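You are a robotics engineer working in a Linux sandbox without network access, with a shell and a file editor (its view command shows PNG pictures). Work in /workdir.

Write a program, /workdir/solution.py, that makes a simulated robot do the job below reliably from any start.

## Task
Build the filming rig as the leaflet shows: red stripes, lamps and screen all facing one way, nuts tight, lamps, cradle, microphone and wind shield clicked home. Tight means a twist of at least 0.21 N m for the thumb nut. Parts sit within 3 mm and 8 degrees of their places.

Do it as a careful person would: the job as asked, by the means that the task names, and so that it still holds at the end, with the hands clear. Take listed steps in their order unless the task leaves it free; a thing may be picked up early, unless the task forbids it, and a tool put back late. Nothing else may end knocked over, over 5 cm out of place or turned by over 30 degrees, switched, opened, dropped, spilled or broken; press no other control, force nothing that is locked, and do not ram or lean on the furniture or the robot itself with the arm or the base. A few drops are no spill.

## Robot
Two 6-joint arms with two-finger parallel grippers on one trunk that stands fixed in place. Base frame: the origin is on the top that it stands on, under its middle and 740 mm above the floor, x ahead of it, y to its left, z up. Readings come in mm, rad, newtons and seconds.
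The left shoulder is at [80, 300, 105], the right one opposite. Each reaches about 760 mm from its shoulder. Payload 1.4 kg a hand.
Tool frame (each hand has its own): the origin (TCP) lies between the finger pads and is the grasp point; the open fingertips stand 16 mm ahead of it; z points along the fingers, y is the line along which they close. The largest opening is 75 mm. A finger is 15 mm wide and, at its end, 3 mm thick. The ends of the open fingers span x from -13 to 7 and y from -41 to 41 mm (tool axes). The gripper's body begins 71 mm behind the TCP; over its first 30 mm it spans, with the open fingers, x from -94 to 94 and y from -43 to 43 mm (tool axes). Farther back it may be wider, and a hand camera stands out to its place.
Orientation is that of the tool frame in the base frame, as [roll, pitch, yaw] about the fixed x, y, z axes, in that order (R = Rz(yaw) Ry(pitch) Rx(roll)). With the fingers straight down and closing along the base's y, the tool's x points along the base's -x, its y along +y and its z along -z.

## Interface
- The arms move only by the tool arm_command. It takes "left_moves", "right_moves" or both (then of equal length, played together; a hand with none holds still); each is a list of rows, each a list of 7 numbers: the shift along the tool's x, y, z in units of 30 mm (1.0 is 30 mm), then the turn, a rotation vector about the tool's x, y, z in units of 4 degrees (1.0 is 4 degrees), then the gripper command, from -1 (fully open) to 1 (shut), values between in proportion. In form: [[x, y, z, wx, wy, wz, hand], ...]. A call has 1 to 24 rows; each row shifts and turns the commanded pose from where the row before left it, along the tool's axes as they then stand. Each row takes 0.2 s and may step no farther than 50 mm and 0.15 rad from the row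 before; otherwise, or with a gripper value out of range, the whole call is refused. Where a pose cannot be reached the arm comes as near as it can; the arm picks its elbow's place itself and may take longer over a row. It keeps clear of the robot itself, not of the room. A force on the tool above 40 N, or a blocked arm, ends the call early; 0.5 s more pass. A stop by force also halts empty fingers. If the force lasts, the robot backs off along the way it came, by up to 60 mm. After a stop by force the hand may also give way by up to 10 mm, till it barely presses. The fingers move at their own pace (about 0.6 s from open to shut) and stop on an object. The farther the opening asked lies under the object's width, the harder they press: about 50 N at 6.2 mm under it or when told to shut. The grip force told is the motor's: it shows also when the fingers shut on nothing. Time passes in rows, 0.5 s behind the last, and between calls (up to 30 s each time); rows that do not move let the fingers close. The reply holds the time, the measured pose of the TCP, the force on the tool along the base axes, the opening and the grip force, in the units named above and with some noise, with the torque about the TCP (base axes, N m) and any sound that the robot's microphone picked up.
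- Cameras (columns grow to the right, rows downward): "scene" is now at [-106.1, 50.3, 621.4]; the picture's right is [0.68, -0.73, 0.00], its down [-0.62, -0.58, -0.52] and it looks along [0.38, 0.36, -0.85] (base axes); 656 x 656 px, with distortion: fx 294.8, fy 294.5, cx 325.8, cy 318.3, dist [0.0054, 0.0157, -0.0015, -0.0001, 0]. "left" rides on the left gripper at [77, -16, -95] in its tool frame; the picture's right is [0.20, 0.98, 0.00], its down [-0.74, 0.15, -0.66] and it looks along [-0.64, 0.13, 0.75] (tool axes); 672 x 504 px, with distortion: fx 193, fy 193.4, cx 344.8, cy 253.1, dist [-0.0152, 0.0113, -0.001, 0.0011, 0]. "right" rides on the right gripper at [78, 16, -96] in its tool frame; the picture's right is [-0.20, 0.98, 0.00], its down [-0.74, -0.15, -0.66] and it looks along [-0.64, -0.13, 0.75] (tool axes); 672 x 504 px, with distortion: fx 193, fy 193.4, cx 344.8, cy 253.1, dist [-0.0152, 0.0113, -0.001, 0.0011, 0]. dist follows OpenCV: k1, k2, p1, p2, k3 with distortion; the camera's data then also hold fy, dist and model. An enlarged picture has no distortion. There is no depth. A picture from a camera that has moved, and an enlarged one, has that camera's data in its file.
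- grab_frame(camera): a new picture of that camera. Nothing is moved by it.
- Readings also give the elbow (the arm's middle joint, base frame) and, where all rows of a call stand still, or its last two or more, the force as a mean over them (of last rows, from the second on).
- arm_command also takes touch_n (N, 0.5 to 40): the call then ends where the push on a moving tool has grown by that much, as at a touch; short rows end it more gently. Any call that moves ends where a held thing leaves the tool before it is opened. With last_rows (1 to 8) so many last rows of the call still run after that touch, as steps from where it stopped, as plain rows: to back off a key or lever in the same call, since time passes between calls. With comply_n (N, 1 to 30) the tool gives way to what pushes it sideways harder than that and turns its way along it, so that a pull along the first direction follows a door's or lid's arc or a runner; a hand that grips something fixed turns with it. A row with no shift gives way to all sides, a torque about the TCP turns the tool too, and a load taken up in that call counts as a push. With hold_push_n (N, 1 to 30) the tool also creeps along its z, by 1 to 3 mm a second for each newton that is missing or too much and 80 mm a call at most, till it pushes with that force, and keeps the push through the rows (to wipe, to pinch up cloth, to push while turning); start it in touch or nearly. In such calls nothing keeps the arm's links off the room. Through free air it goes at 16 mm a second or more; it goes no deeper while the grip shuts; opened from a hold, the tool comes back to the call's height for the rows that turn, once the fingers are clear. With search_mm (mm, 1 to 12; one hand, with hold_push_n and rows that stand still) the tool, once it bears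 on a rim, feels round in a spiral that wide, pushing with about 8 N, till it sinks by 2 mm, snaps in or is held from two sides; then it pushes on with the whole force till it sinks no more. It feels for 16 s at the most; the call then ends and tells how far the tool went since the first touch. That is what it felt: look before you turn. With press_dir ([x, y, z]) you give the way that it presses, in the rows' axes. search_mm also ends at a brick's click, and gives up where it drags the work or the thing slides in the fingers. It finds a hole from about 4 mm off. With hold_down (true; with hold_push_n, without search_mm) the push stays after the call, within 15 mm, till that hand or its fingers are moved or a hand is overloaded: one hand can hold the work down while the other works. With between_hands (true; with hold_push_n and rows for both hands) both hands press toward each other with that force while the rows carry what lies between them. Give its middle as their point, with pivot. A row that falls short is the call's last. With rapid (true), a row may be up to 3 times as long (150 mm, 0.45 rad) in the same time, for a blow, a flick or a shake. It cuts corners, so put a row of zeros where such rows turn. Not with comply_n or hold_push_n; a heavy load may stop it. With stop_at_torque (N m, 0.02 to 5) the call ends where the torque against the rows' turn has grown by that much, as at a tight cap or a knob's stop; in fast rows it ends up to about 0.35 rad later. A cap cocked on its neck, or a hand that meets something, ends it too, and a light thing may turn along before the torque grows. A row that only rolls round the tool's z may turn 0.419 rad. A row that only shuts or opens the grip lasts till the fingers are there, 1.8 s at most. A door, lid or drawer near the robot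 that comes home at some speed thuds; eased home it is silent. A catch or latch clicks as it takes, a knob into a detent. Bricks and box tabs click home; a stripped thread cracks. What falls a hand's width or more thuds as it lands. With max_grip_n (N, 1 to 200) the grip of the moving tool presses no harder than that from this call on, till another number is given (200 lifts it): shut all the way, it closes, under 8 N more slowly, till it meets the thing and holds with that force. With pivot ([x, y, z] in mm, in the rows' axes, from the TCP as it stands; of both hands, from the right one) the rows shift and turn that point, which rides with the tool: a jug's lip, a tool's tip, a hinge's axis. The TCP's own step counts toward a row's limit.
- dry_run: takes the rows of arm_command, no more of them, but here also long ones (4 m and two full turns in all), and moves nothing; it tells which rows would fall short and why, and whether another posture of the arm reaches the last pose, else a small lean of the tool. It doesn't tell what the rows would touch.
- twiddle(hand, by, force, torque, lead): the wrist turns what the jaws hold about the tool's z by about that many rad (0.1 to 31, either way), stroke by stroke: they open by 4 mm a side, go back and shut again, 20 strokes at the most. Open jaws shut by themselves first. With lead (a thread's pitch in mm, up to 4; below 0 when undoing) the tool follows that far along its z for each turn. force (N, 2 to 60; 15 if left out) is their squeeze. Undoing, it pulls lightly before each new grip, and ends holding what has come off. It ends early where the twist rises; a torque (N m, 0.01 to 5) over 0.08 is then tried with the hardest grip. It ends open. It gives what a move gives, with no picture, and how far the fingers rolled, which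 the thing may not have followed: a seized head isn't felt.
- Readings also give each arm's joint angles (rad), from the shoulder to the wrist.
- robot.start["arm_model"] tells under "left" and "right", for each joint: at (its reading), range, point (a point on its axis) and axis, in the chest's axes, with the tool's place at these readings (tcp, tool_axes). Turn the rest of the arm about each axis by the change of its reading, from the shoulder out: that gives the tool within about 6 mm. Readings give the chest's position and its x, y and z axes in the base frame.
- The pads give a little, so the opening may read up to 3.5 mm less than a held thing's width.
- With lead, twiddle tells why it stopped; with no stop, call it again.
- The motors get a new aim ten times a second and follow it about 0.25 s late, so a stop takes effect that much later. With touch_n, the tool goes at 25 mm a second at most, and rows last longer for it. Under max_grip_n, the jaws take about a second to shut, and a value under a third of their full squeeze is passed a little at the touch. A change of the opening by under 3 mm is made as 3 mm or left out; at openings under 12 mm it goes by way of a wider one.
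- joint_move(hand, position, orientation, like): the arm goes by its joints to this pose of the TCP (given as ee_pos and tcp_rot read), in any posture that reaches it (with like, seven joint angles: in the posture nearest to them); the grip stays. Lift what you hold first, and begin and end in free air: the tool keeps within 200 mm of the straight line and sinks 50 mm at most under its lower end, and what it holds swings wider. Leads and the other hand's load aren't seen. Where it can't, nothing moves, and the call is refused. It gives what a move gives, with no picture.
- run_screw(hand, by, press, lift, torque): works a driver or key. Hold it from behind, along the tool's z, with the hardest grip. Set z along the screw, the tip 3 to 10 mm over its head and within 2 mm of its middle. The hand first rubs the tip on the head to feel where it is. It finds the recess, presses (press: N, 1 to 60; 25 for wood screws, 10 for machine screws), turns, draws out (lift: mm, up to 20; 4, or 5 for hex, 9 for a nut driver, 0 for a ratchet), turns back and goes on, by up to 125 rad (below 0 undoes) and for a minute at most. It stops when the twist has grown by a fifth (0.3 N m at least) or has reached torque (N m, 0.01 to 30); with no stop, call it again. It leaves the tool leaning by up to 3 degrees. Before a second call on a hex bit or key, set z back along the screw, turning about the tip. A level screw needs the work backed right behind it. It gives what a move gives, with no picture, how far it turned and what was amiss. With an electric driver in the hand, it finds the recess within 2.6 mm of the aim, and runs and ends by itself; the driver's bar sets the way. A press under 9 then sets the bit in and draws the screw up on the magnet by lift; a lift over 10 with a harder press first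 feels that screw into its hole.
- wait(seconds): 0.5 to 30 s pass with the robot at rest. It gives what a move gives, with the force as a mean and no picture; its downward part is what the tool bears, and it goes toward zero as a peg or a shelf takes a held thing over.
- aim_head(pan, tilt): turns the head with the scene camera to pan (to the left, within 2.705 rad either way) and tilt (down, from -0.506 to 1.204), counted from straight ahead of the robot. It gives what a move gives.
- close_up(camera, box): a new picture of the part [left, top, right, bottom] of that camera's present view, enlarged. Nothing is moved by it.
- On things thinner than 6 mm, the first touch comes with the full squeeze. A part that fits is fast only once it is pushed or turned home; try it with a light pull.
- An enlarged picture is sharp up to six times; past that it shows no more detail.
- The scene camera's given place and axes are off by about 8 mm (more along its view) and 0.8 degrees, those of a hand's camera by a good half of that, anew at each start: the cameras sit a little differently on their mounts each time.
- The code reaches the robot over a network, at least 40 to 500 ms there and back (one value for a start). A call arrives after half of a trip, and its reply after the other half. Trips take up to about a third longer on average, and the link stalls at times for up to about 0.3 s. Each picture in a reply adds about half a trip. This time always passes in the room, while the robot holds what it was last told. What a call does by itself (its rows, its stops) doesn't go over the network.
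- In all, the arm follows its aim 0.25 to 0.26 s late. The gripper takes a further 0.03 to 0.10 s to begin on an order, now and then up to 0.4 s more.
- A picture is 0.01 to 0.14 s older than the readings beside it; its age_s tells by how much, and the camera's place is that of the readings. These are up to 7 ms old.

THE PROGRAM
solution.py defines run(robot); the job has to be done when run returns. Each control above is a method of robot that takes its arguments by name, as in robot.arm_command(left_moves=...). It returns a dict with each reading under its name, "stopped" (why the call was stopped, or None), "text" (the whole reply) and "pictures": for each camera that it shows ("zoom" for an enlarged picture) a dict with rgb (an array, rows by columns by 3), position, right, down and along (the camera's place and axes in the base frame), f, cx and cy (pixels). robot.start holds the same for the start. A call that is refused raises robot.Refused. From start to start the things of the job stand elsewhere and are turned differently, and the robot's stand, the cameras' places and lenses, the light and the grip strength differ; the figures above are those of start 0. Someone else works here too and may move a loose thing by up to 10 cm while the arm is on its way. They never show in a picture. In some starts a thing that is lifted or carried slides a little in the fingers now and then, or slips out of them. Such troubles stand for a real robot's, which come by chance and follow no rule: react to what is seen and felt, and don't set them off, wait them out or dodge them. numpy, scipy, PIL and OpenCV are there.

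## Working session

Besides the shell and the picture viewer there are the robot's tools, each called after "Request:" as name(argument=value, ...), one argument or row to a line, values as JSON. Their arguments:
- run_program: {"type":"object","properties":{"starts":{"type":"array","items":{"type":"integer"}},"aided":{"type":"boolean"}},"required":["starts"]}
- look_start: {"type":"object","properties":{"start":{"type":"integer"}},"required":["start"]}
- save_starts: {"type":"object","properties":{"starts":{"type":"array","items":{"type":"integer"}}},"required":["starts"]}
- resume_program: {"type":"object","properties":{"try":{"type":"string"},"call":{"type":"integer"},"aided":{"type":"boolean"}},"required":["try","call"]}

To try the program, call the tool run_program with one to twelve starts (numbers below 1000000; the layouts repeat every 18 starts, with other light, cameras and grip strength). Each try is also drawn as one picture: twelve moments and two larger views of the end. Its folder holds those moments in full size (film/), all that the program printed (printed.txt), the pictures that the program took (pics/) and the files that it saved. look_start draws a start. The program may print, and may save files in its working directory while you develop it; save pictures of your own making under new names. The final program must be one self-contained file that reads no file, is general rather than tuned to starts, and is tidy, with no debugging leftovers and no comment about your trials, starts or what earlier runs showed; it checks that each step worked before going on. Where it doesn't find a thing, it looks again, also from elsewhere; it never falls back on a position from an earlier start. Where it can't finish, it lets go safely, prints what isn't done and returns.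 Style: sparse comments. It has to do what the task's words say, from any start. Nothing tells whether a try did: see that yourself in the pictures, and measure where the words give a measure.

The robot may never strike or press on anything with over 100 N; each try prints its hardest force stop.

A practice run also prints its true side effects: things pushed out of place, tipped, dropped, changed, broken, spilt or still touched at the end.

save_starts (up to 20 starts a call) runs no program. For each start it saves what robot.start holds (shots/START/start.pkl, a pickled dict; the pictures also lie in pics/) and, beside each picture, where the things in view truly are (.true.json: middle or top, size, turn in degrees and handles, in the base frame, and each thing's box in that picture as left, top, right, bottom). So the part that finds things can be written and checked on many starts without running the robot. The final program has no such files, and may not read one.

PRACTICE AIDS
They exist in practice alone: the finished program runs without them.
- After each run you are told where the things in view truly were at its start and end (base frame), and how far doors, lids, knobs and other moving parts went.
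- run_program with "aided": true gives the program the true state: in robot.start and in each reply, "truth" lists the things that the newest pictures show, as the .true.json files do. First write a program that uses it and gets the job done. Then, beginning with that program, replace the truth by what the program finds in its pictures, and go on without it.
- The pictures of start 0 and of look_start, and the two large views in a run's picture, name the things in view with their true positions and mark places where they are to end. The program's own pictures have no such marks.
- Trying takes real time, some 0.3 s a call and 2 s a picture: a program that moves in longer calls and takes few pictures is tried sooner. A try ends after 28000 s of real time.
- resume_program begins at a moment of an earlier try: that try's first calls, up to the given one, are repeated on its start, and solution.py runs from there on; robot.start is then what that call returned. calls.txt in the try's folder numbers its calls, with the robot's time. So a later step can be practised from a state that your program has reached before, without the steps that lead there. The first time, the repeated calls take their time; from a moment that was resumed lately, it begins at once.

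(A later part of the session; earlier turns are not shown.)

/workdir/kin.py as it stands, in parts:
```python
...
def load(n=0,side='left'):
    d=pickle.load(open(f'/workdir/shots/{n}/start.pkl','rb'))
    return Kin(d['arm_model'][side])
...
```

```bash
cd /workdir; cat kin.py devlib.py geo.py viz.py lay.py
```

```text
import numpy as np, pickle
from scipy.spatial.transform import Rotation as Rot
def rv(v): return Rot.from_rotvec(v).as_matrix()
def Rz(a): return rv([0,0,np.radians(a)])
def Ry(a): return rv([0,np.radians(a),0])
def Rx(a): return rv([np.radians(a),0,0])
DOWN=np.diag([-1.,1,-1])
class Kin:
    def __init__(s,m,chest=(0,0,105)):
        k=[0,1,3,4,5,6]
        s.at=np.array(m['at'])[k]; s.rng=np.array(m['range'])[k]
        s.pt=np.array(m['point'])[k]+chest; s.ax=np.array(m['axis'])[k]; s.ax/=np.linalg.norm(s.ax,axis=1)[:,None]
        s.p0=np.array(m['tcp'])+chest; s.R0=Rot.from_matrix(np.array(m['tool_axes']).T).as_matrix()
    def fk(s,q):
        R=np.eye(3);t=np.zeros(3);P=[];A=[]
        for i in range(6):
            P.append(R@s.pt[i]+t);A.append(R@s.ax[i])
            Ri=rv(s.ax[i]*(q[i]-s.at[i]))
            t=t+R@(s.pt[i]-Ri@s.pt[i]);R=R@Ri
        p=R@s.p0+t
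        P=np.array(P);A=np.array(A)
        J=np.vstack([np.cross(A,p-P).T,A.T])
        return p,R@s.R0,J,P
    def ik(s,p,R,q=None,lim=True):
        q=np.array(s.at if q is None else q,float)
        for it in range(100):
            pp,RR,J,_=s.fk(q)
            e=np.r_[p-pp,200*Rot.from_matrix(R@RR.T).as_rotvec()]
            J=J.copy();J[3:]*=200
            if np.linalg.norm(e)<0.01:break
            d=np.linalg.solve(J.T@J+25*np.eye(6),J.T@e)
            d*=min(1,0.3/np.abs(d).max())
            q=q+d
        m=np.minimum(q-s.rng[:,0],s.rng[:,1]-q)
        return q,np.linalg.norm(e),m
def load(n=0,side='left'):
    d=pickle.load(open(f'/workdir/shots/{n}/start.pkl','rb'))
    return Kin(d['arm_model'][side])
if __name__=='__main__':
    K=load()
    np.set_printoptions(precision=2,suppress=True,linewidth=150)
    for tilt in [0,10,20,30,45,60]:
        print('tilt',tilt)
        for r in [80,120,160,200,250,300,350,400,450,500]:
            zs=[]
            for z in range(0,450,5):
                q,e,m=K.ik(np.array([60+r,300,z]),Ry(-tilt)@DOWN)
                if e<.1 and m.min()>0: zs.append(z)
            print('  r',r,(zs[0],zs[-1]) if zs else None,end='')
        print()
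from kin import *
import pickle, cv2
np.set_printoptions(precision=2,suppress=True,linewidth=170)
def logR(R): return Rot.from_matrix(R).as_rotvec()
def ori(az,tilt,roll=0): return Rz(az)@Ry(-tilt)@Rz(roll)@DOWN
class Dev:
    def __init__(s,robot,start=None):
        s.r=robot; s.last=robot.start
        s.K=Kin(robot.start['arm_model']['left']) if 'arm_model' in robot.start else load(start)
        s.cp,s.cR=s.pose(); s.g=-1; s.log=[]; s.truth={}
    def pose(s): return np.array(s.last['left_ee_pos']),Rot.from_euler('xyz',s.last['left_tcp_rot']).as_matrix()
    def q(s): return np.array(s.last['left_joint angles'])[[0,1,3,4,5,6]]
    def rows(s,poses,**kw):
        rows=[]
        for p,R in poses:
            rows.append(list(s.cR.T@(p-s.cp)/30)+list(logR(s.cR.T@R)/np.radians(4))+[s.g]); s.cp,s.cR=p,R
        for i in range(0,len(rows),24):
            s.last=s.r.arm_command(left_moves=rows[i:i+24],**kw)
            if s.last['stopped']:
                print('STOP',s.last['stopped']); s.cp,s.cR=s.pose(); break
        return s.last
    def jmove(s,p,R):
        q0,_,_=s.K.ik(s.cp,s.cR,s.q()); q1,e,m=s.K.ik(np.array(p,float),R,[-np.radians(az(p)),.2,1.4,1.3,1.57,0])
        if e>.1 or m.min()<0: print('unreachable',p,q1,e); return False
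        n=1
        while True:
            P=[s.K.fk(q0+(q1-q0)*i/n)[:2] for i in range(n+1)]
            if all(np.linalg.norm(a[0]-b[0])<40 and np.linalg.norm(logR(a[1].T@b[1]))<.14 for a,b in zip(P,P[1:])): break
            n+=1
        s.rows(P[1:]); return True
    def line(s,p,R=None,step=20,**kw):
        p=np.array(p,float);R=s.cR if R is None else R
        w=logR(s.cR.T@R);n=int(max(1,np.ceil(np.linalg.norm(p-s.cp)/step),np.ceil(np.linalg.norm(w)/.1)))
        return s.rows([(s.cp+(p-s.cp)*i/n,s.cR@rv(w*i/n)) for i in range(1,n+1)],**kw)
    def grip(s,g,**kw):
        s.g=g; return s.rows([(s.cp,s.cR)],**kw)
    def snap(s,tag='',box=None,cam='left'):
        r=s.r.grab_frame(camera=cam) if box is None else s.r.close_up(camera=cam,box=[int(round(b)) for b in box])
        p=dict(r['pictures'][cam if box is None else 'zoom']); p['tag']=tag; p['cam']=cam; p['box']=box
        p['read']={k:v for k,v in s.last.items() if k not in('pictures','text','truth')}; p['truth']=r.get('truth'); p['cmd']=(s.cp,s.cR)
        s.log.append(p); return p
    def zoom(s,X,half,tag=''):
        p,R=s.pose(); c=p+R@[77,-16,-95]
        ax=np.array([[.2,.98,0],[-.74,.15,-.66],[-.64,.13,.75]])
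        d=ax@R.T@(np.array(X)-c); u=d[0]/d[2]*193+344.8; v=d[1]/d[2]*193+253.1; h=max(56,half*193/d[2])
        u=np.clip(u,h,672-h);v=np.clip(v,h*.75,504-h*.75)
        return s.snap(tag,[u-h,v-h*.75,u+h,v+h*.75])
    def save(s,n='log.pkl'): pickle.dump(s.log,open(n,'wb'))
def az(p): return np.degrees(np.arctan2(p[1]-300,p[0]-60))
from viz import *
from kin import load
from scipy.spatial import cKDTree
from scipy.optimize import least_squares
import json,os
P0=dict(
 base=dict(hx=70,hy=130,top=10,s0=60,s1=68,sy=126,sz=0.1,ro=12,ri=6.5,zs=22,sx=30,syy=-50,px=-40,py=75,pr=4,bx=30,by=45,bix=16.5,biy=26.5,bw=3,bz=15,bl=14.5),
 bar=dict(hx=18,hy=160,s0=13,s1=17.5,sy=155,sq=6.5,sqy=135,r=4.7,ry=75),
 trayL=dict(hx=85,hy=95,top=20), trayR=dict(hx=85,hy=95,top=20),
 tube=dict(r=11,ri=4.6), mic=dict(r=11,rh=9,zs=57,top=80),
 phone=dict(hx=4.5,hy=73.5,top=71), battery=dict(hx=6,hy=18,top=54,b0=44,b1=48), filter=dict(hx=2,hy=23,top=62),
 lamp=dict(x0=-10,x1=10,hy=27,z0=20,top=72,px=-26,py=21.5,pz=62,pw=3,fx=18,fw=3,fz=70,lip=21,lx=15),
 cradle=dict(n=10,nz=36,hx=8,hy=78,ix=5,iy=75,z0=36,zw=52,zb=52,ze=58,zp=74,yp=30),
 nut=dict(r=14.7,z0=4,top=15,ri=4.1), remote=dict(hx=15,hy=25,top=18,by=11,br=5.5))
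def mk(n,p):
    p=type('p',(),p); s=Shape(1.513)
    if n=='base':
        s.box((-p.hx,p.hx),(-p.hy,p.hy),(0,p.top),'any'); s.patch((p.s0,p.s1),(-p.sy,p.sy),p.top+p.sz,'red')
        s.cylinder(12,(10,21.5),None,(30,-50)).circle(p.ro,p.zs,'any',(p.sx,p.syy)).circle(p.ri,p.zs,'any',(p.sx,p.syy))
        for k in (-1,1):
            s.cylinder(p.pr,(10,120),'any',(p.px,k*p.py),rims=())
            s.box((p.bx-p.bix-p.bw,p.bx+p.bix+p.bw),sorted((p.by+k*p.biy,p.by+k*(p.biy+p.bw))),(10,p.bz),'any',skip=('z-',))
            for j in (-1,1): s.box(sorted((p.bx+j*p.bix,p.bx+j*(p.bix+p.bw))),sorted((p.by+k*p.bl,p.by+k*p.biy)),(10,p.bz),'any',skip=('z-',))
    if n=='bar':
        s.box((-p.hx,p.hx),(-p.hy,p.hy),(0,14),'any').patch((p.s0,p.s1),(-p.sy,p.sy),14,'red')
        for y in (-p.sqy,0,p.sqy): s.patch((-p.sq,p.sq),(y-p.sq,y+p.sq),14,'any')
        for y in (-p.ry,p.ry): s.circle(p.r,14,'any',(0,y))
    if n.startswith('tray'): s.box((-p.hx,p.hx),(-p.hy,p.hy),(0,p.top),'wood')
    if n=='tube': s.cylinder(p.r,(0,80),'dark').circle(p.ri,80,'dark')
    if n=='mic': s.cylinder(p.r,(12,p.zs),'any').cylinder(p.rh,(p.zs,p.top),'any',rims=(1,))
    if n=='phone': s.box((-p.hx,p.hx),(-p.hy,p.hy),(0,p.top),'any')
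    if n=='filter': s.box((-p.hx,p.hx),(-p.hy,p.hy),(0,p.top),'orange')
    if n=='battery':
        s.box((-p.hx,p.hx),(-p.hy,p.hy),(0,p.top),'blue')
        for k in (-1,1):
            s.patch(k*p.hx,(-p.hy,p.hy),(p.b0,p.b1),'any',k*EX).patch((-p.hx,p.hx),k*p.hy,(p.b0,p.b1),'any',k*EY)
    if n=='lamp':
        s.box((p.x0,p.x1),(-p.hy,p.hy),(p.z0,p.top),'dark').box((p.px,p.x0),(-p.py,p.py),(p.z0,p.pz),'dark').patch((p.px+p.pw,p.x0),(-p.py+p.pw,p.py-p.pw),p.pz,'dark')
        for k in (-1,1):
            s.box((p.x1,p.fx),sorted((k*p.hy,k*(p.hy-p.fw))),(p.z0,p.fz),'dark').box((p.lx,p.fx),sorted((k*p.lip,k*(p.hy-p.fw))),(p.z0,p.fz),'dark')
    if n=='cradle':
        s.box((-p.n,p.n),(-p.n,p.n),(12,p.nz),'dark')
        s.box((p.ix,p.hx),(-p.iy,p.iy),(p.z0,p.zw),'dark').box((-p.hx,-p.ix),(-p.iy,p.iy),(p.z0,p.zb),'dark').box((-p.hx,-p.ix),(-p.yp,p.yp),(p.zb,p.zp),'dark')
        s.box((-p.ix,p.ix),(-p.iy,p.iy),(p.z0,p.z0+4))
        for k in (-1,1): s.box((-p.hx,p.hx),sorted((k*p.iy,k*p.hy)),(p.z0,p.ze),'dark')
    if n=='nut': s.cylinder(p.r,(p.z0,p.top),'orange').circle(p.ri,p.top,'any')
    if n=='remote': s.box((-p.hx,p.hx),(-p.hy,p.hy),(0,p.top),'any').circle(p.br,p.top,'grey',(0,p.by)).circle(p.br,p.top,'grey',(0,-p.by))
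    return s
NAME={'rig base':'base','cross bar':'bar','spacer tube':'tube','battery pack':'battery','warm filter':'filter','smartphone':'phone','shutter remote':'remote','thumb nut':'nut','video lamp':'lamp','phone cradle':'cradle','stick microphone':'mic','wind shield':'shield'}
def world(truth,P):
    W=[]
    for t in truth:
        n=NAME.get(t['name'])
        if n in P:
            T=truth_pose(t)
            if n=='lamp': T=T@frame([4,0,0])
            W.append(Body(n,mk(n,P[n]),T))
    c=[b for b in W if b.name=='cradle'][0]; T=c.pose@frame([5,0,-8]); W.append(Body('trayL',mk('trayL',P['trayL']),T))
    a,b=[b for b in W if b.name=='battery']; W.append(Body('trayR',mk('trayR',P['trayR']),frame((a.pose[:3,3]+b.pose[:3,3])/2,a.pose[:3,:3])@frame([-10,0,-4])))
    return W
X0={'008_start1':[-0.34,1.26,0.91,1.87,-2.6,-4.62,3.83,-5.66,-2.47,-0.28,-0.1,-0.13,0,-0.01,-0.11,1.31,-0.31,-0.01,12.28,3.22,-2.49,0.09,-1.76,0.07],
 '009_start4':[0.07,1.25,-0.85,-1.89,-0.01,-0.42,-0.54,-7.08,-1.38,0.34,-0.14,-0.06,0,-0.01,-0.01,0.42,1.06,0.13,-9.79,-0.17,-1.2,0.2,-1.37,0.08]}
def guess(K,p,x):
    x=np.array(x);r=p['read'];T=read_pose(r);q=np.array(r['left_joint angles'])[[0,1,3,4,5,6]]
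    F=frame(*K.fk(q)[:2]);dq=(x[:6]+x[12:18]*[0,5,5,.4,0,0])*DEG
    C=frame(*K.fk(q+dq)[:2])@inv(F)@View(p).pose@frame(x[6:9],rot(x[9:12]*DEG))
    return twisted(C,np.r_[x[18:21],x[21:24]*DEG],np.array([60,300,0]))
def camfit(v,W,about,sp,rounds=4,tries=1500):
    keep=[b.pose for b in W]; f=Freedom(W,about,sp); r=fit(v,[f],rounds=rounds,tries=tries)
    v.pose=keep[0]@inv(W[0].pose)@v.pose
    for b,k in zip(W,keep): b.pose=k
    return r,f
if __name__=='__main__':
    run='009_start4';L=pickle.load(open(f'runs/{run}/log.pkl','rb'));K=load(4)
    W=world(L[0]['truth'],P0); ims=[]
    for i in [17,21,25,54,58,65]:
        v=View(L[i]);v.pose=guess(K,L[i],X0[run])
        camfit(v,[b for b in W if b.name in('base','bar','tube','battery','filter','phone','nut','mic')],v.pose[:3,3],spread(5,1.2))
        tr=[b for b in W if b.name==('trayR' if i<30 else 'trayL')][0]
        ims.append(rect(v,tr.pose@frame([0,0,20]),(-110,110),(-110,110),s=3))
    sheet(ims,'pics/sheet.png',w=660,h=660)
from core import *
from sheet import sheet
import pickle
np.set_printoptions(precision=2,suppress=True,linewidth=170)
def draw(view,bodies,blockers=(),s=1,crop=None,col=(0,255,0),gain=1.4):
    im=(255*np.clip(view.rgb*0.8,0,1)**(1/gain)).astype('u1')
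    if s!=1: im=cv2.resize(im,None,fx=s,fy=s,interpolation=cv2.INTER_CUBIC)
    if bodies:
        e=Edges(view,bodies,blockers,most=5000)
        if len(e.uv):
            e.measure(np.full(len(e.uv),4.)); ag=e.match(np.zeros(len(e.uv)),np.maximum(1.0,0.4*view.f[0]/e.depth))[1]
            for (u,v),a in zip((e.uv+.5)*s-.5,ag):
                cv2.circle(im,(int(u*16),int(v*16)),12,col if a>.3 else (255,0,255),-1,cv2.LINE_AA,4)
    if crop is not None:
        x0,y0,x1,y1=[int(c*s) for c in crop]; im=im[max(0,y0):y1,max(0,x0):x1]
    return im
def rect(view,T,ur,vr,s=4,grid=10,gain=1.5):
    """rectify on the xy plane of T; image right=+x of T, up=+y"""
    u,v=np.meshgrid(np.arange(ur[0],ur[1],1/s),np.arange(vr[1],vr[0],-1/s))
    uv,d=view.project(apply(T,np.stack([u,v,0*u],-1)))
    im=cv2.remap(view.rgb,uv.astype('f4'),None,cv2.INTER_CUBIC)
    im=(255*np.clip(im*0.8,0,1)**(1/gain)).astype('u1')
    ov=im.copy()
    for x in np.arange(np.ceil(ur[0]/grid)*grid,ur[1],grid):
        c=int(round((x-ur[0])*s)); cv2.line(ov,(c,0),(c,im.shape[0]),(0,255,255),1); cv2.putText(im,'%g'%x,(c+1,im.shape[0]-3),0,.35,(255,0,0),1)
    for y in np.arange(np.ceil(vr[0]/grid)*grid,vr[1],grid):
        c=int(round((vr[1]-y)*s)); cv2.line(ov,(0,c),(im.shape[1],c),(0,255,255),1); cv2.putText(im,'%g'%y,(1,c-1),0,.35,(255,0,0),1)
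    return cv2.addWeighted(im,.8,ov,.2,0)
def truth_pose(t): return frame([t['centre'][0],t['centre'][1],t['foot_top_z'][0]],yaw=t['yaw']-90)
def read_pose(r): return frame(r['left_ee_pos'],Rotation.from_euler('xyz',r['left_tcp_rot']).as_matrix())
import json,glob,pickle
for s in range(18):
    seen={}
    for c in ['scene','left','right']:
        d=json.load(open(f'shots/{s}/pics/000_{c}.true.json'))
        for t in d['things']:
            seen[(t['name'],tuple(t['centre']))]=t
    d=pickle.load(open(f'shots/{s}/start.pkl','rb'))
    print('start',s,d['head pan, tilt'],d['pictures']['scene']['position'],d['pictures']['scene']['f'],d['pictures']['left']['f'],d['pictures']['left']['rgb'].shape, d['left_ee_pos'],d['right_ee_pos'])
    print('   ', '; '.join(f"{k[0]} {[int(x) for x in k[1]]} {int(t['yaw'])}" for k,t in sorted(seen.items())))
```

View /workdir/start0/pics/000_scene.png

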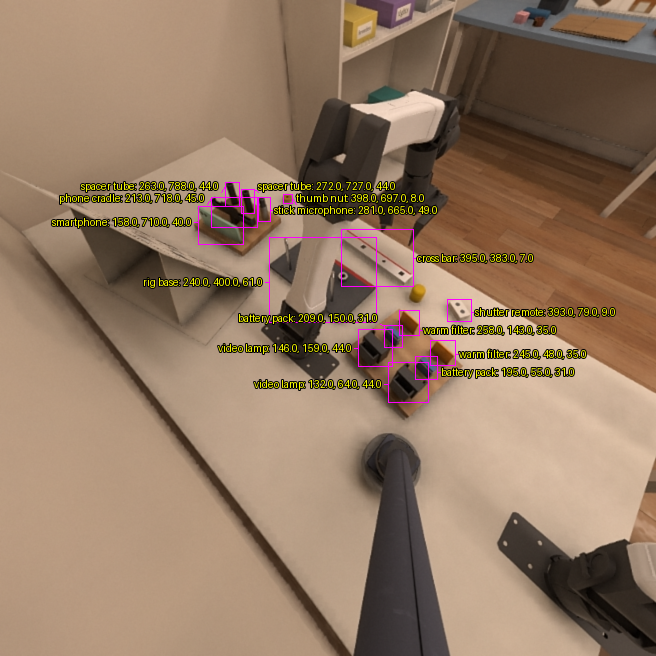

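View /workdir/pics/leafA.png

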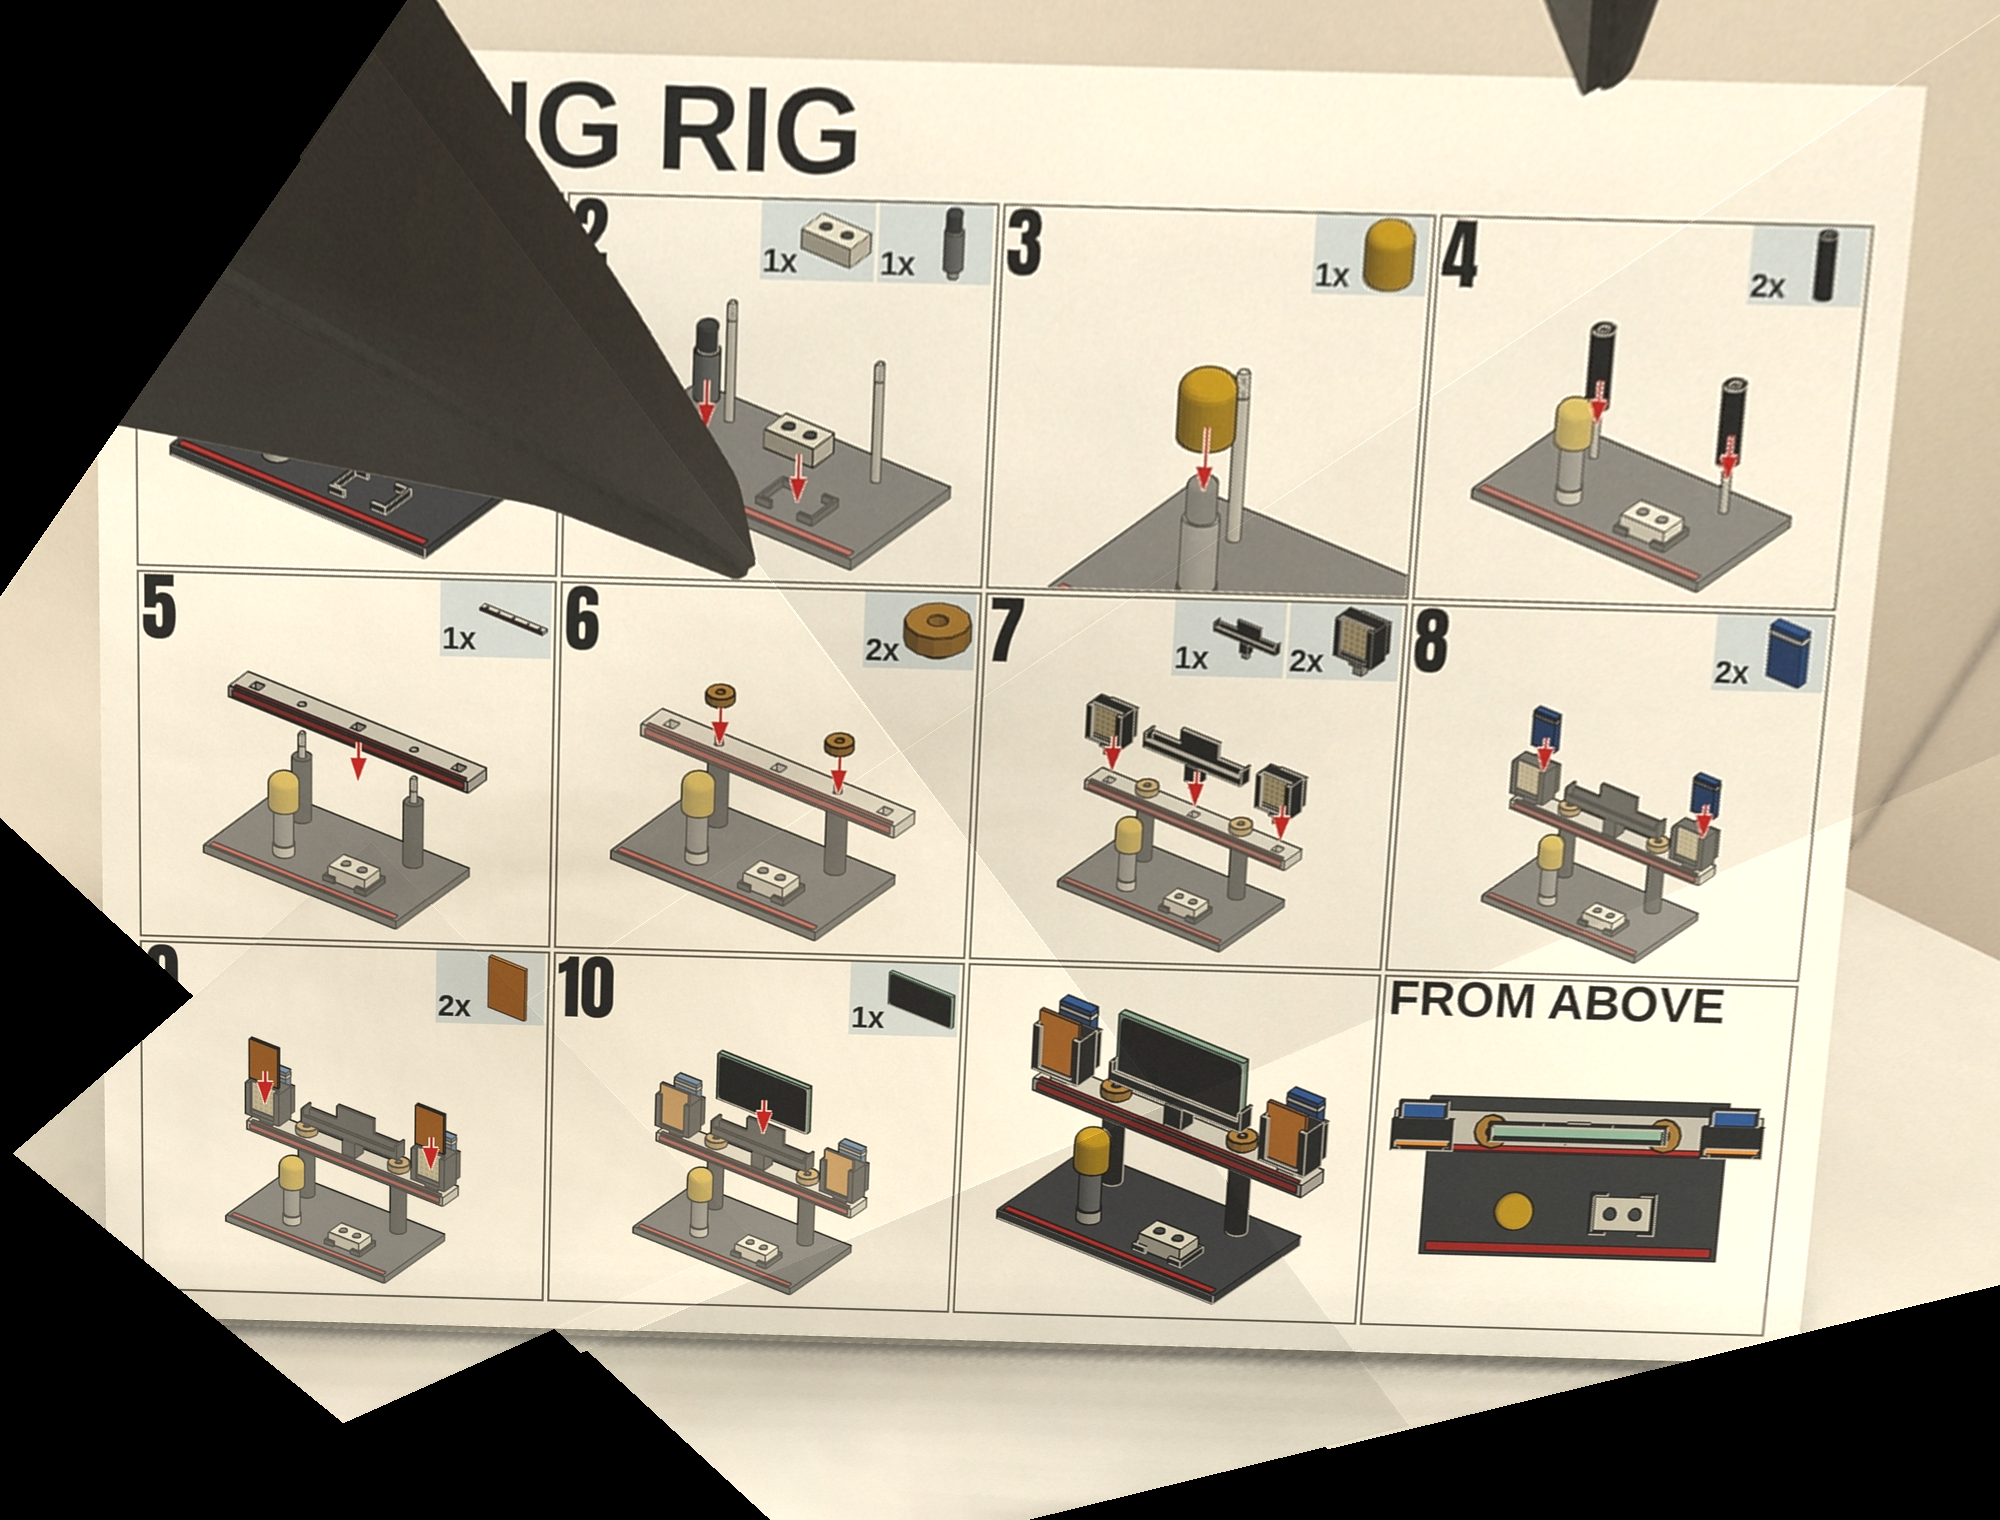

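```bash
cd /workdir; cat t5.py t8.py sheet.py; cat shots/0/pics/000_scene.true.json | head -c 2500
```

```text
from viz import *
from kin import load
P,S=pickle.load(open('bundle.pkl','rb'))
for run,W,st in S:
    n=int(run.split('start')[1]);K=load(n)
    d0=pickle.load(open(f'shots/{n}/start.pkl','rb')); M=inv(read_pose(d0))@View(d0['pictures']['left']).pose
    L=pickle.load(open(f'runs/{run}/log.pkl','rb'))
    D=[];prev=None
    for vs in st:
        i,cam=vs[0];p=L[i];T=View(p).pose@inv(M);q=K.ik(T[:3,3],T[:3,:3],np.array(p['read']['left_joint angles'])[[0,1,3,4,5,6]])[0]
        D.append((i,q,T,cam@inv(M),np.sign(q-prev) if prev is not None else q*0));prev=q
    def feats(q,T,sg):
        _,_,J,Pp=K.fk(q);A=J[3:].T;c=T[:3,3];R=T[:3,:3]
        pts=[(Pp[1]/2+Pp[2]/2,1.3,1),(Pp[2]/2+Pp[3]/2,1.0,2),(Pp[4],.45,3),(Pp[5],.4,4),(apply(T,[-40,0,-110]),.6,5)]
        tau=np.array([sum(A[j]@np.cross(x-Pp[j],[0,0,-9.81e-3*m]) for x,m,k in pts if k>=j) for j in range(6)])
        tw=lambda w,o:np.r_[np.cross(w,c-o),w]
        sh=lambda v:np.r_[v,0,0,0]
        cam=apply(T,M[:3,3])
        F=dict(off=(J*DEG,3),mt=(np.array([sh(v) for v in R.T]).T,4),mr=(np.array([tw(v*DEG,cam) for v in R.T]).T,.4),
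          bt=(np.array([sh(v) for v in np.eye(3)]).T,6),br=(np.array([tw(v*DEG,np.array([60,300,0])) for v in np.eye(3)[:2]]).T,1),
          sag=(J*tau*DEG,np.array([.01,.2,.2,1,1,.01])),gain=(J*(q-[0,.2,1.4,1.3,1.57,0])*DEG,1),lash=(J*sg*DEG,.3),
          link=(np.array([sh(unit(v)) for v in (Pp[2]-Pp[1],Pp[3]-Pp[2],A[1],np.cross(A[1],EZ),Pp[4]-Pp[3],A[5])]).T,2),
          skew=(np.array([tw(unit(v)*DEG,o) for v,o in ((np.cross(A[1],EZ),Pp[1]),(Pp[2]-Pp[1],Pp[2]),(np.cross(A[2],Pp[2]-Pp[1]),Pp[2]),(Pp[3]-Pp[2],Pp[3]),(np.cross(A[3],A[4]),Pp[4]),(np.cross(A[4],A[5]),Pp[5]))]).T,.5))
        return F
    for use in (['off','mt','mr'],['off','mt','mr','bt','br'],['off','mt','mr','bt','br','sag'],['off','mt','mr','bt','br','lash'],['off','mt','mr','bt','br','gain'],['off','mt','mr','bt','br','link'],['off','mt','mr','bt','br','skew'],['off','mt','mr','bt','br','sag','gain','lash','link','skew']):
        A=[];y=[]
        for i,q,T,C,sg in D:
            F=feats(q,T,sg);A.append(np.hstack([F[u][0]*F[u][1] for u in use]));y.append(between(T,C))
        w=np.tile([1/.7]*3+[1/(.2*DEG)]*3,len(D));A=np.vstack(A)*w[:,None];y=np.ravel(y)*w
        for it in range(1):
            H=A.T@A+np.eye(A.shape[1]);x=np.linalg.solve(H,A.T@y);r=(y-A@x)
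        ev=r@r+x@x+np.linalg.slogdet(H)[1]
        r=(r/w).reshape(-1,6)*[1,1,1,57,57,57]
        print(run,use[3:],'ev',round(ev),'rms',r.std(0))
        if len(use) in (5,10):
            o=0
            for u in use: k=F[u][0].shape[1];print('      ',u,x[o:o+k]*F[u][1],end='');o+=k
            print()
    print(np.c_[[d[0] for d in D],r][np.abs(r).max(1)>1.2])
from viz import *
L=pickle.load(open('runs/009_start4/log.pkl','rb'))
d0=pickle.load(open(f'shots/4/start.pkl','rb')); M4=inv(read_pose(d0))@View(d0['pictures']['left']).pose
M4t=frame(M4[:3,3]+[5.7,-2.15,2],rot(np.array([.11,.32,.04])*DEG)@M4[:3,:3])
v=View(L[1]);v.pose=M4t
def at(px,axis,val,side):
    uv=(np.array(px)+.5)/3-.5+[170,210];d=v.rays(uv);o=M4t[:3,3]-side*37.5*EY
    return o+d*(val-o[axis])/d[axis]
X=lambda px,s,x=6:at(px,0,x,s)
Y=lambda px,s,y=0:at(px,1,y,s)
# side, a, b, image direction of the inside
lines=[(-1,X((358,62),-1),X((322,113),-1),(1,1)),(-1,X((312,124),-1),X((72,320),-1),(1,1)),(-1,X((64,329),-1),X((32,380),-1),(1,1)),
 (-1,X((34,387),-1),X((195,402),-1),(0,-1)),(-1,Y((368,97),-1,-.5),Y((290,498),-1,-3),(-1,0)),(-1,at((203,408),2,-63,-1),at((232,498),2,-63,-1),(1,0)),
 (1,X((699,120),1),X((742,200),1),(-1,1)),(1,X((750,211),1),X((900,378),1),(-1,1)),(1,X((908,390),1),X((974,516),1),(-1,1)),(1,Y((671,153),1,.5),Y((653,450),1,3),(1,0)),
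 (1,Y((688,119),1,.5),Y((673,144),1,.5),(1,1)),(1,X((970,521),1),X((800,511),1),(0,-1))]
V=np.array([[l[1],l[2]] for l in lines]);side=np.array([l[0] for l in lines])
inw=np.array([M4t[:3,:2]@l[3] for l in lines])
def shape(V,gap):
    s=Shape(1.5)
    for (a,b),k,w in zip(V,side,inw):
        o=k*gap/2*EY;n=unit(M4t[:3,3]-a);s.line(a+o,b+o,w,n,n,'dark')
    return s
groups=[]
for n in range(18):
    d=pickle.load(open(f'shots/{n}/start.pkl','rb'));w=View(d['pictures']['left']);w.pose=inv(read_pose(d))@w.pose;w.gap=d['left_finger_gap'];w.given=w.pose
    vs=[w]
    b=Body('f',shape(V,75),np.eye(4));f=Freedom([b],w.pose[:3,3],spread(4,.3));r=fit(w,[f],rounds=4,tries=1500);w.pose=inv(b.pose)@w.pose
    if n==4:
        for i in range(1,9):
            u=View(L[i]);u.pose=w.pose;u.gap=L[i]['read']['left_finger_gap'];vs.append(u)
    groups.append(vs)
V0=V.copy();nv=V.size
for reach in (1,.8,.6,.5,.4,.3,.3):
    N=nv+6*18;H=np.zeros((N,N));g=np.zeros(N);H[:nv,:nv]=np.eye(nv)/1.5**2;g[:nv]=(V0-V).ravel()/1.5**2;res=[]
    for n,vs in enumerate(groups):
        s=slice(nv+6*n,nv+6*n+6);w=1/np.array([3,3,3,.3*DEG,.3*DEG,.3*DEG])**2;H[s,s]+=np.diag(w);g[s]+=w*between(vs[0].given,vs[0].pose)
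        for u in vs:
            for j in range(len(V)):
                sh=Shape(1.);o=side[j]*u.gap/2*EY;a,b=V[j]+o;nn=unit(M4t[:3,3]-a);sh.line(a,b,inw[j],nn,nn,'dark')
                if u.gap<70 and j in (3,5,11) and u.gap<20: continue
                if u.gap<50 and j in (4,5,9,10): continue
                e=Edges(u,[Body('f',sh,np.eye(4))],[])
                if len(e.uv)<3: continue
                sc=u.f[0]/e.depth;e.measure(2*reach*sc+2);wh,ag=e.match(np.zeros(len(sc)),np.maximum(.8,reach*sc));t=((e.points-a)@(b-a))/norm(b-a)**2
                J=np.zeros((len(t),N));J[:,s]=e.jacobian(u.pose[:3,3]);J[:,6*j:6*j+3]=e.slope*(1-t)[:,None];J[:,6*j+3:6*j+6]=e.slope*t[:,None]
                ww=ag/(.4**2+len(t)*(.1**2+(.05*sc)**2));H+=J.T@(J*ww[:,None]);g+=J.T@(ww*wh);res.append((j,np.mean(ag>.3),np.sqrt((ag*wh**2).sum()/(ag.sum()+1e-9))))
    x=np.linalg.solve(H,g);V=V+x[:nv].reshape(V.shape)
    for n,vs in enumerate(groups):
        for u in vs: u.pose=twisted(u.pose,-x[nv+6*n:nv+6*n+6],u.pose[:3,3])
res=np.array(res)
for j in range(len(V)): print(j,side[j],V[j].ravel(),inw[j],res[res[:,0]==j,1:].mean(0))
E_=np.array([between(vs[0].given,vs[0].pose)*[1,1,1,57.3,57.3,57.3] for vs in groups]);print(E_[[0,1,3,4]],'\nmean',E_.mean(0),'sd',E_.std(0))
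pickle.dump((V,side,inw),open('fing.pkl','wb'))
sheet([draw(u,[Body('f',shape(V,u.gap),np.eye(4))],s=2,crop=(160,200,500,420)) for u in (groups[0][0],groups[7][0],groups[11][0])]+[draw(u,[Body('f',shape(V,u.gap),np.eye(4))]) for u in groups[4][2::3]],'pics/sheet.png',h=440)
import sys,pickle,cv2,numpy as np
def sheet(ims,out,cols=3,w=672,h=504,labels=None,gain=1.0):
    n=len(ims);rows=(n+cols-1)//cols
    W=np.zeros((rows*h,cols*w,3),np.uint8)
    for i,im in enumerate(ims):
        s=min(w/im.shape[1],h/im.shape[0])
        im=cv2.resize(im,None,fx=s,fy=s,interpolation=cv2.INTER_AREA if s<1 else cv2.INTER_CUBIC)[:h,:w]
        if gain!=1: im=(255*(im/255.)**(1/gain)).astype('u1')
        im=np.ascontiguousarray(im)
        if labels: cv2.putText(im,str(labels[i]),(4,16),0,.55,(255,255,0),1,cv2.LINE_AA)
        W[i//cols*h:i//cols*h+im.shape[0],i%cols*w:i%cols*w+im.shape[1]]=im
    cv2.imwrite(out,W[:,:,::-1])
if __name__=='__main__':
    L=pickle.load(open(sys.argv[1],'rb'))
    if len(sys.argv)==2:
        print([(i,p['tag'],'z' if p['box'] else '') for i,p in enumerate(L)])
    else:
        idx=[int(a) for a in sys.argv[2].split(',')]
        sheet([L[i]['rgb'] for i in idx],'pics/sheet.png',cols=int(sys.argv[3]) if len(sys.argv)>3 else 3,labels=[f"{i} {L[i]['tag']}" for i in idx],gain=1.4)
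{"time_s": 0.0, "things": [{"name": "rig base", "centre": [240.0, 400.0, 61.0], "size": [260.0, 140.0, 122.0], "yaw": 90.0, "tilt": 0, "foot_top_z": [0.0, 122.0], "box": [269, 237, 376, 322]}, {"name": "cross bar", "centre": [395.0, 383.0, 7.0], "size": [320.0, 36.0, 14.0], "yaw": 87.0, "tilt": 0, "foot_top_z": [0.0, 14.0], "box": [341, 229, 413, 286]}, {"name": "spacer tube", "centre": [272.0, 727.0, 44.0], "size": [22.0, 22.0, 80.0], "yaw": 98.0, "tilt": 0, "foot_top_z": [4.0, 84.0], "box": [241, 189, 254, 213]}, {"name": "battery pack", "centre": [195.0, 55.0, 31.0], "size": [36.0, 12.0, 54.0], "yaw": 82.0, "tilt": 0, "foot_top_z": [4.0, 58.0], "box": [415, 356, 437, 379]}, {"name": "warm filter", "centre": [245.0, 48.0, 35.0], "size": [46.0, 4.0, 62.0], "yaw": 82.0, "tilt": 0, "foot_top_z": [4.0, 66.0], "box": [430, 340, 455, 365]}, {"name": "spacer tube", "centre": [263.0, 788.0, 44.0], "size": [22.0, 22.0, 80.0], "yaw": 98.0, "tilt": 0, "foot_top_z": [4.0, 84.0], "box": [225, 182, 239, 206]}, {"name": "battery pack", "centre": [209.0, 150.0, 31.0], "size": [36.0, 12.0, 54.0], "yaw": 82.0, "tilt": 0, "foot_top_z": [4.0, 58.0], "box": [384, 325, 402, 347]}, {"name": "warm filter", "centre": [258.0, 143.0, 35.0], "size": [46.0, 4.0, 62.0], "yaw": 82.0, "tilt": 0, "foot_top_z": [4.0, 66.0], "box": [399, 310, 419, 335]}, {"name": "smartphone", "centre": [158.0, 710.0, 40.0], "size": [147.0, 9.0, 71.0], "yaw": 98.0, "tilt": 0, "foot_top_z": [4.0, 75.0], "box": [198, 206, 243, 244]}, {"name": "shutter remote", "centre": [393.0, 79.0, 9.0], "size": [50.0, 30.0, 18.0], "yaw": 61.0, "tilt": 0, "foot_top_z": [0.0, 18.0], "box": [447, 299, 471, 321]}, {"name": "thumb nut", "centre": [447.0, 617.0, 8.0], "size": [30.0, 30.0, 15.0], "yaw": 83.0, "tilt": 0, "foot_top_z": [0.0, 15.0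]}, {"name": "video lamp", "centre": [132.0, 64.0, 44.0], "size": [54.0, 44.0, 72.0], "yaw": 82.0, "tilt": 0, "foot_top_z": [8.0, 80.0], "box": [388, 362, 428, 402]}, {"name": "thumb nut", "centre": [398.0, 697.0, 8.0], "size": [30.0, 30.0, 15.0], "yaw": 105.0, "tilt": 0, "foot_top_z": [0.0, 15.0], "box": [283, 194, 292, 203]}, {"name": "video lamp", "centre": [146.0, 159.0, 44.0], "size": [54.0, 44.0, 72.0], "yaw": 82.0, "tilt": 0, "foot_top_z": [8.0, 80.0], "box": [358, 329, 392, 366]}, {"name": "phone cradle", "centre": [213.0, 718.0, 45.0], "size": [156.0, 20.0, 74.0], "yaw": 98.0, "tilt": 0, "foot_top_z": [8.0, 82.0], "box": [211, 197, 257, 227]}, {"name": "stick microphone", "centre
```

```bash
cd /workdir; python3 sheet.py runs/009_start4/log.pkl; python3 - <<'E'
import pickle,numpy as np
np.set_printoptions(precision=2,suppress=True,linewidth=170)
L=pickle.load(open('runs/009_start4/log.pkl','rb'))
for i,p in enumerate(L):
    if not p['box']: print(i,p['tag'],np.array(p['read']['left_ee_pos']),np.degrees(p['read']['left_tcp_rot']),p['read']['left_finger_gap'])
E
python3 sheet.py runs/009_start4/log.pkl 0,9,13,17,21,25,34,42,54
```

```text
[(0, 'start', ''), (1, 'grip', ''), (2, 'grip', 'z'), (3, 'grip', ''), (4, 'grip', 'z'), (5, 'grip', ''), (6, 'grip', 'z'), (7, 'grip', ''), (8, 'grip', 'z'), (9, 'scene', ''), (10, 'scene', 'z'), (11, 'scene', ''), (12, 'scene', 'z'), (13, 'scene', ''), (14, 'scene', 'z'), (15, 'scene', ''), (16, 'scene', 'z'), (17, 'lamp', ''), (18, 'lamp', 'z'), (19, 'lamp', 'z'), (20, 'lamp', 'z'), (21, 'lamp', ''), (22, 'lamp', 'z'), (23, 'lamp', 'z'), (24, 'lamp', 'z'), (25, 'lamp', ''), (26, 'lamp', 'z'), (27, 'lamp', 'z'), (28, 'lamp', 'z'), (29, 'via', ''), (30, 'cal', ''), (31, 'cal', ''), (32, 'cal', ''), (33, 'cal', ''), (34, 'cal',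 ''), (35, 'cal', ''), (36, 'cal', ''), (37, 'cal', ''), (38, 'cal', ''), (39, 'cal', ''), (40, 'cal', ''), (41, 'cal', ''), (42, 'cal', ''), (43, 'cal', ''), (44, 'cal', ''), (45, 'cal', ''), (46, 'via', ''), (47, 'nut', ''), (48, 'nut', 'z'), (49, 'nut', 'z'), (50, 'tray', ''), (51, 'tray', 'z'), (52, 'tray', 'z'), (53, 'tray', 'z'), (54, 'tray', ''), (55, 'tray', 'z'), (56, 'tray', 'z'), (57, 'tray', 'z'), (58, 'tray', ''), (59, 'tray', 'z'), (60, 'tray', 'z'), (61, 'tray', 'z'), (62, 'tray', ''), (63, 'tray', 'z'), (64, 'tray', 'z'), (65, 'tray', ''), (66, 'tray', 'z'), (67, 'tray', 'z')]
0 start [394.5 296.2 112.8] [-179.74   -2.01 -179.91] 75.0
1 grip [297.5   1.5 198.6] [-179.79   20.11  129.89] 75.0
3 grip [298.2   1.9 198.5] [-179.79   20.11  129.89] 53.0
5 grip [298.1   1.7 198.6] [-179.79   20.11  129.89] 26.0
7 grip [298.4   1.8 198.7] [-179.79   20.17  129.89] 0.0
9 scene [299.4   0.  299.5] [-178.02   79.7   131.09] 75.0
11 scene [299.9  -0.5 299.7] [-100.44    0.29 -140.83] 75.0
13 scene [299.8   0.6 299.8] [99.92  0.   38.9 ] 75.0
15 scene [298.7   0.  300.2] [179.22  40.28 128.4 ] 75.0
17 lamp [275.3  24.  171.6] [-176.01    4.01  177.5 ] 75.0
21 lamp [235.6  53.7 169.3] [-179.97   -0.11   35.81] 75.0
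25 lamp [163.9  26.2 169.8] [ 180.02    0.   -179.51] 75.0
29 via [399.3 300.4 197.7] [ 179.91   19.37 -179.91] 75.0
30 cal [321.1 467.6 174.8] [ 179.91    5.9  -147.19] 75.0
31 cal [312.2 435.4 195.1] [163.92  -0.92 113.9 ] 75.0
32 cal [345.4 361.4 193.6] [ 179.68   13.41 -168.39] 75.0
33 cal [315.7 255.3 186.6] [168.28  11.12 121.58] 75.0
34 cal [345.1 293.1 215. ] [179.62  19.42 178.02] 75.0
35 cal [343.7 359.9 177. ] [-168.79   -0.69  -74.43] 75.0
36 cal [321.  251.2 222.9] [-179.56   24.58  169.6 ] 75.0
37 cal [361.4 231.4 205.5] [158.77   1.09  79.58] 75.0
38 cal [332.5 441.4 202.4] [ 179.68   23.61 -153.09] 75.0
39 cal [321.2 354.4 210.5] [-152.81   13.01 -101.41] 75.0
40 cal [338.5 423.1 179.1] [-179.39    7.91 -156.02] 75.0
41 cal [278.6 442.6 255. ] [ 176.18   33.98 -153.5 ] 75.0
42 cal [298.2 220.2 227.8] [-179.85   26.59  161.12] 75.0
43 cal [300.6 275.8 228.8] [-154.18   -0.8   -93.79] 75.0
44 cal [283.7 344.2 233.6] [-179.79   35.18 -168.68] 75.0
45 cal [273.1 395.3 258.7] [-143.87    7.68  -76.49] 75.0
46 via [350.  499.9 200. ] [-179.79   19.88 -145.19] 75.0
47 nut [344.7 555.8 112.9] [-179.79   10.31 -138.14] 75.0
50 tray [238.9 679.8 189.1] [ 179.97   19.88 -115.11] 75.0
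54 tray [218.5 678.4 178.1] [165.3    0.29 157.79] 75.0
58 tray [198.4 638.9 178.9] [-165.3     0.11  -22.4 ] 75.0
62 tray [198.2 619.4 159.7] [-166.9    14.78  -71.1 ] 75.0
65 tray [198.4 648.7 170.5] [ 164.61   13.12 -163.06] 75.0
```

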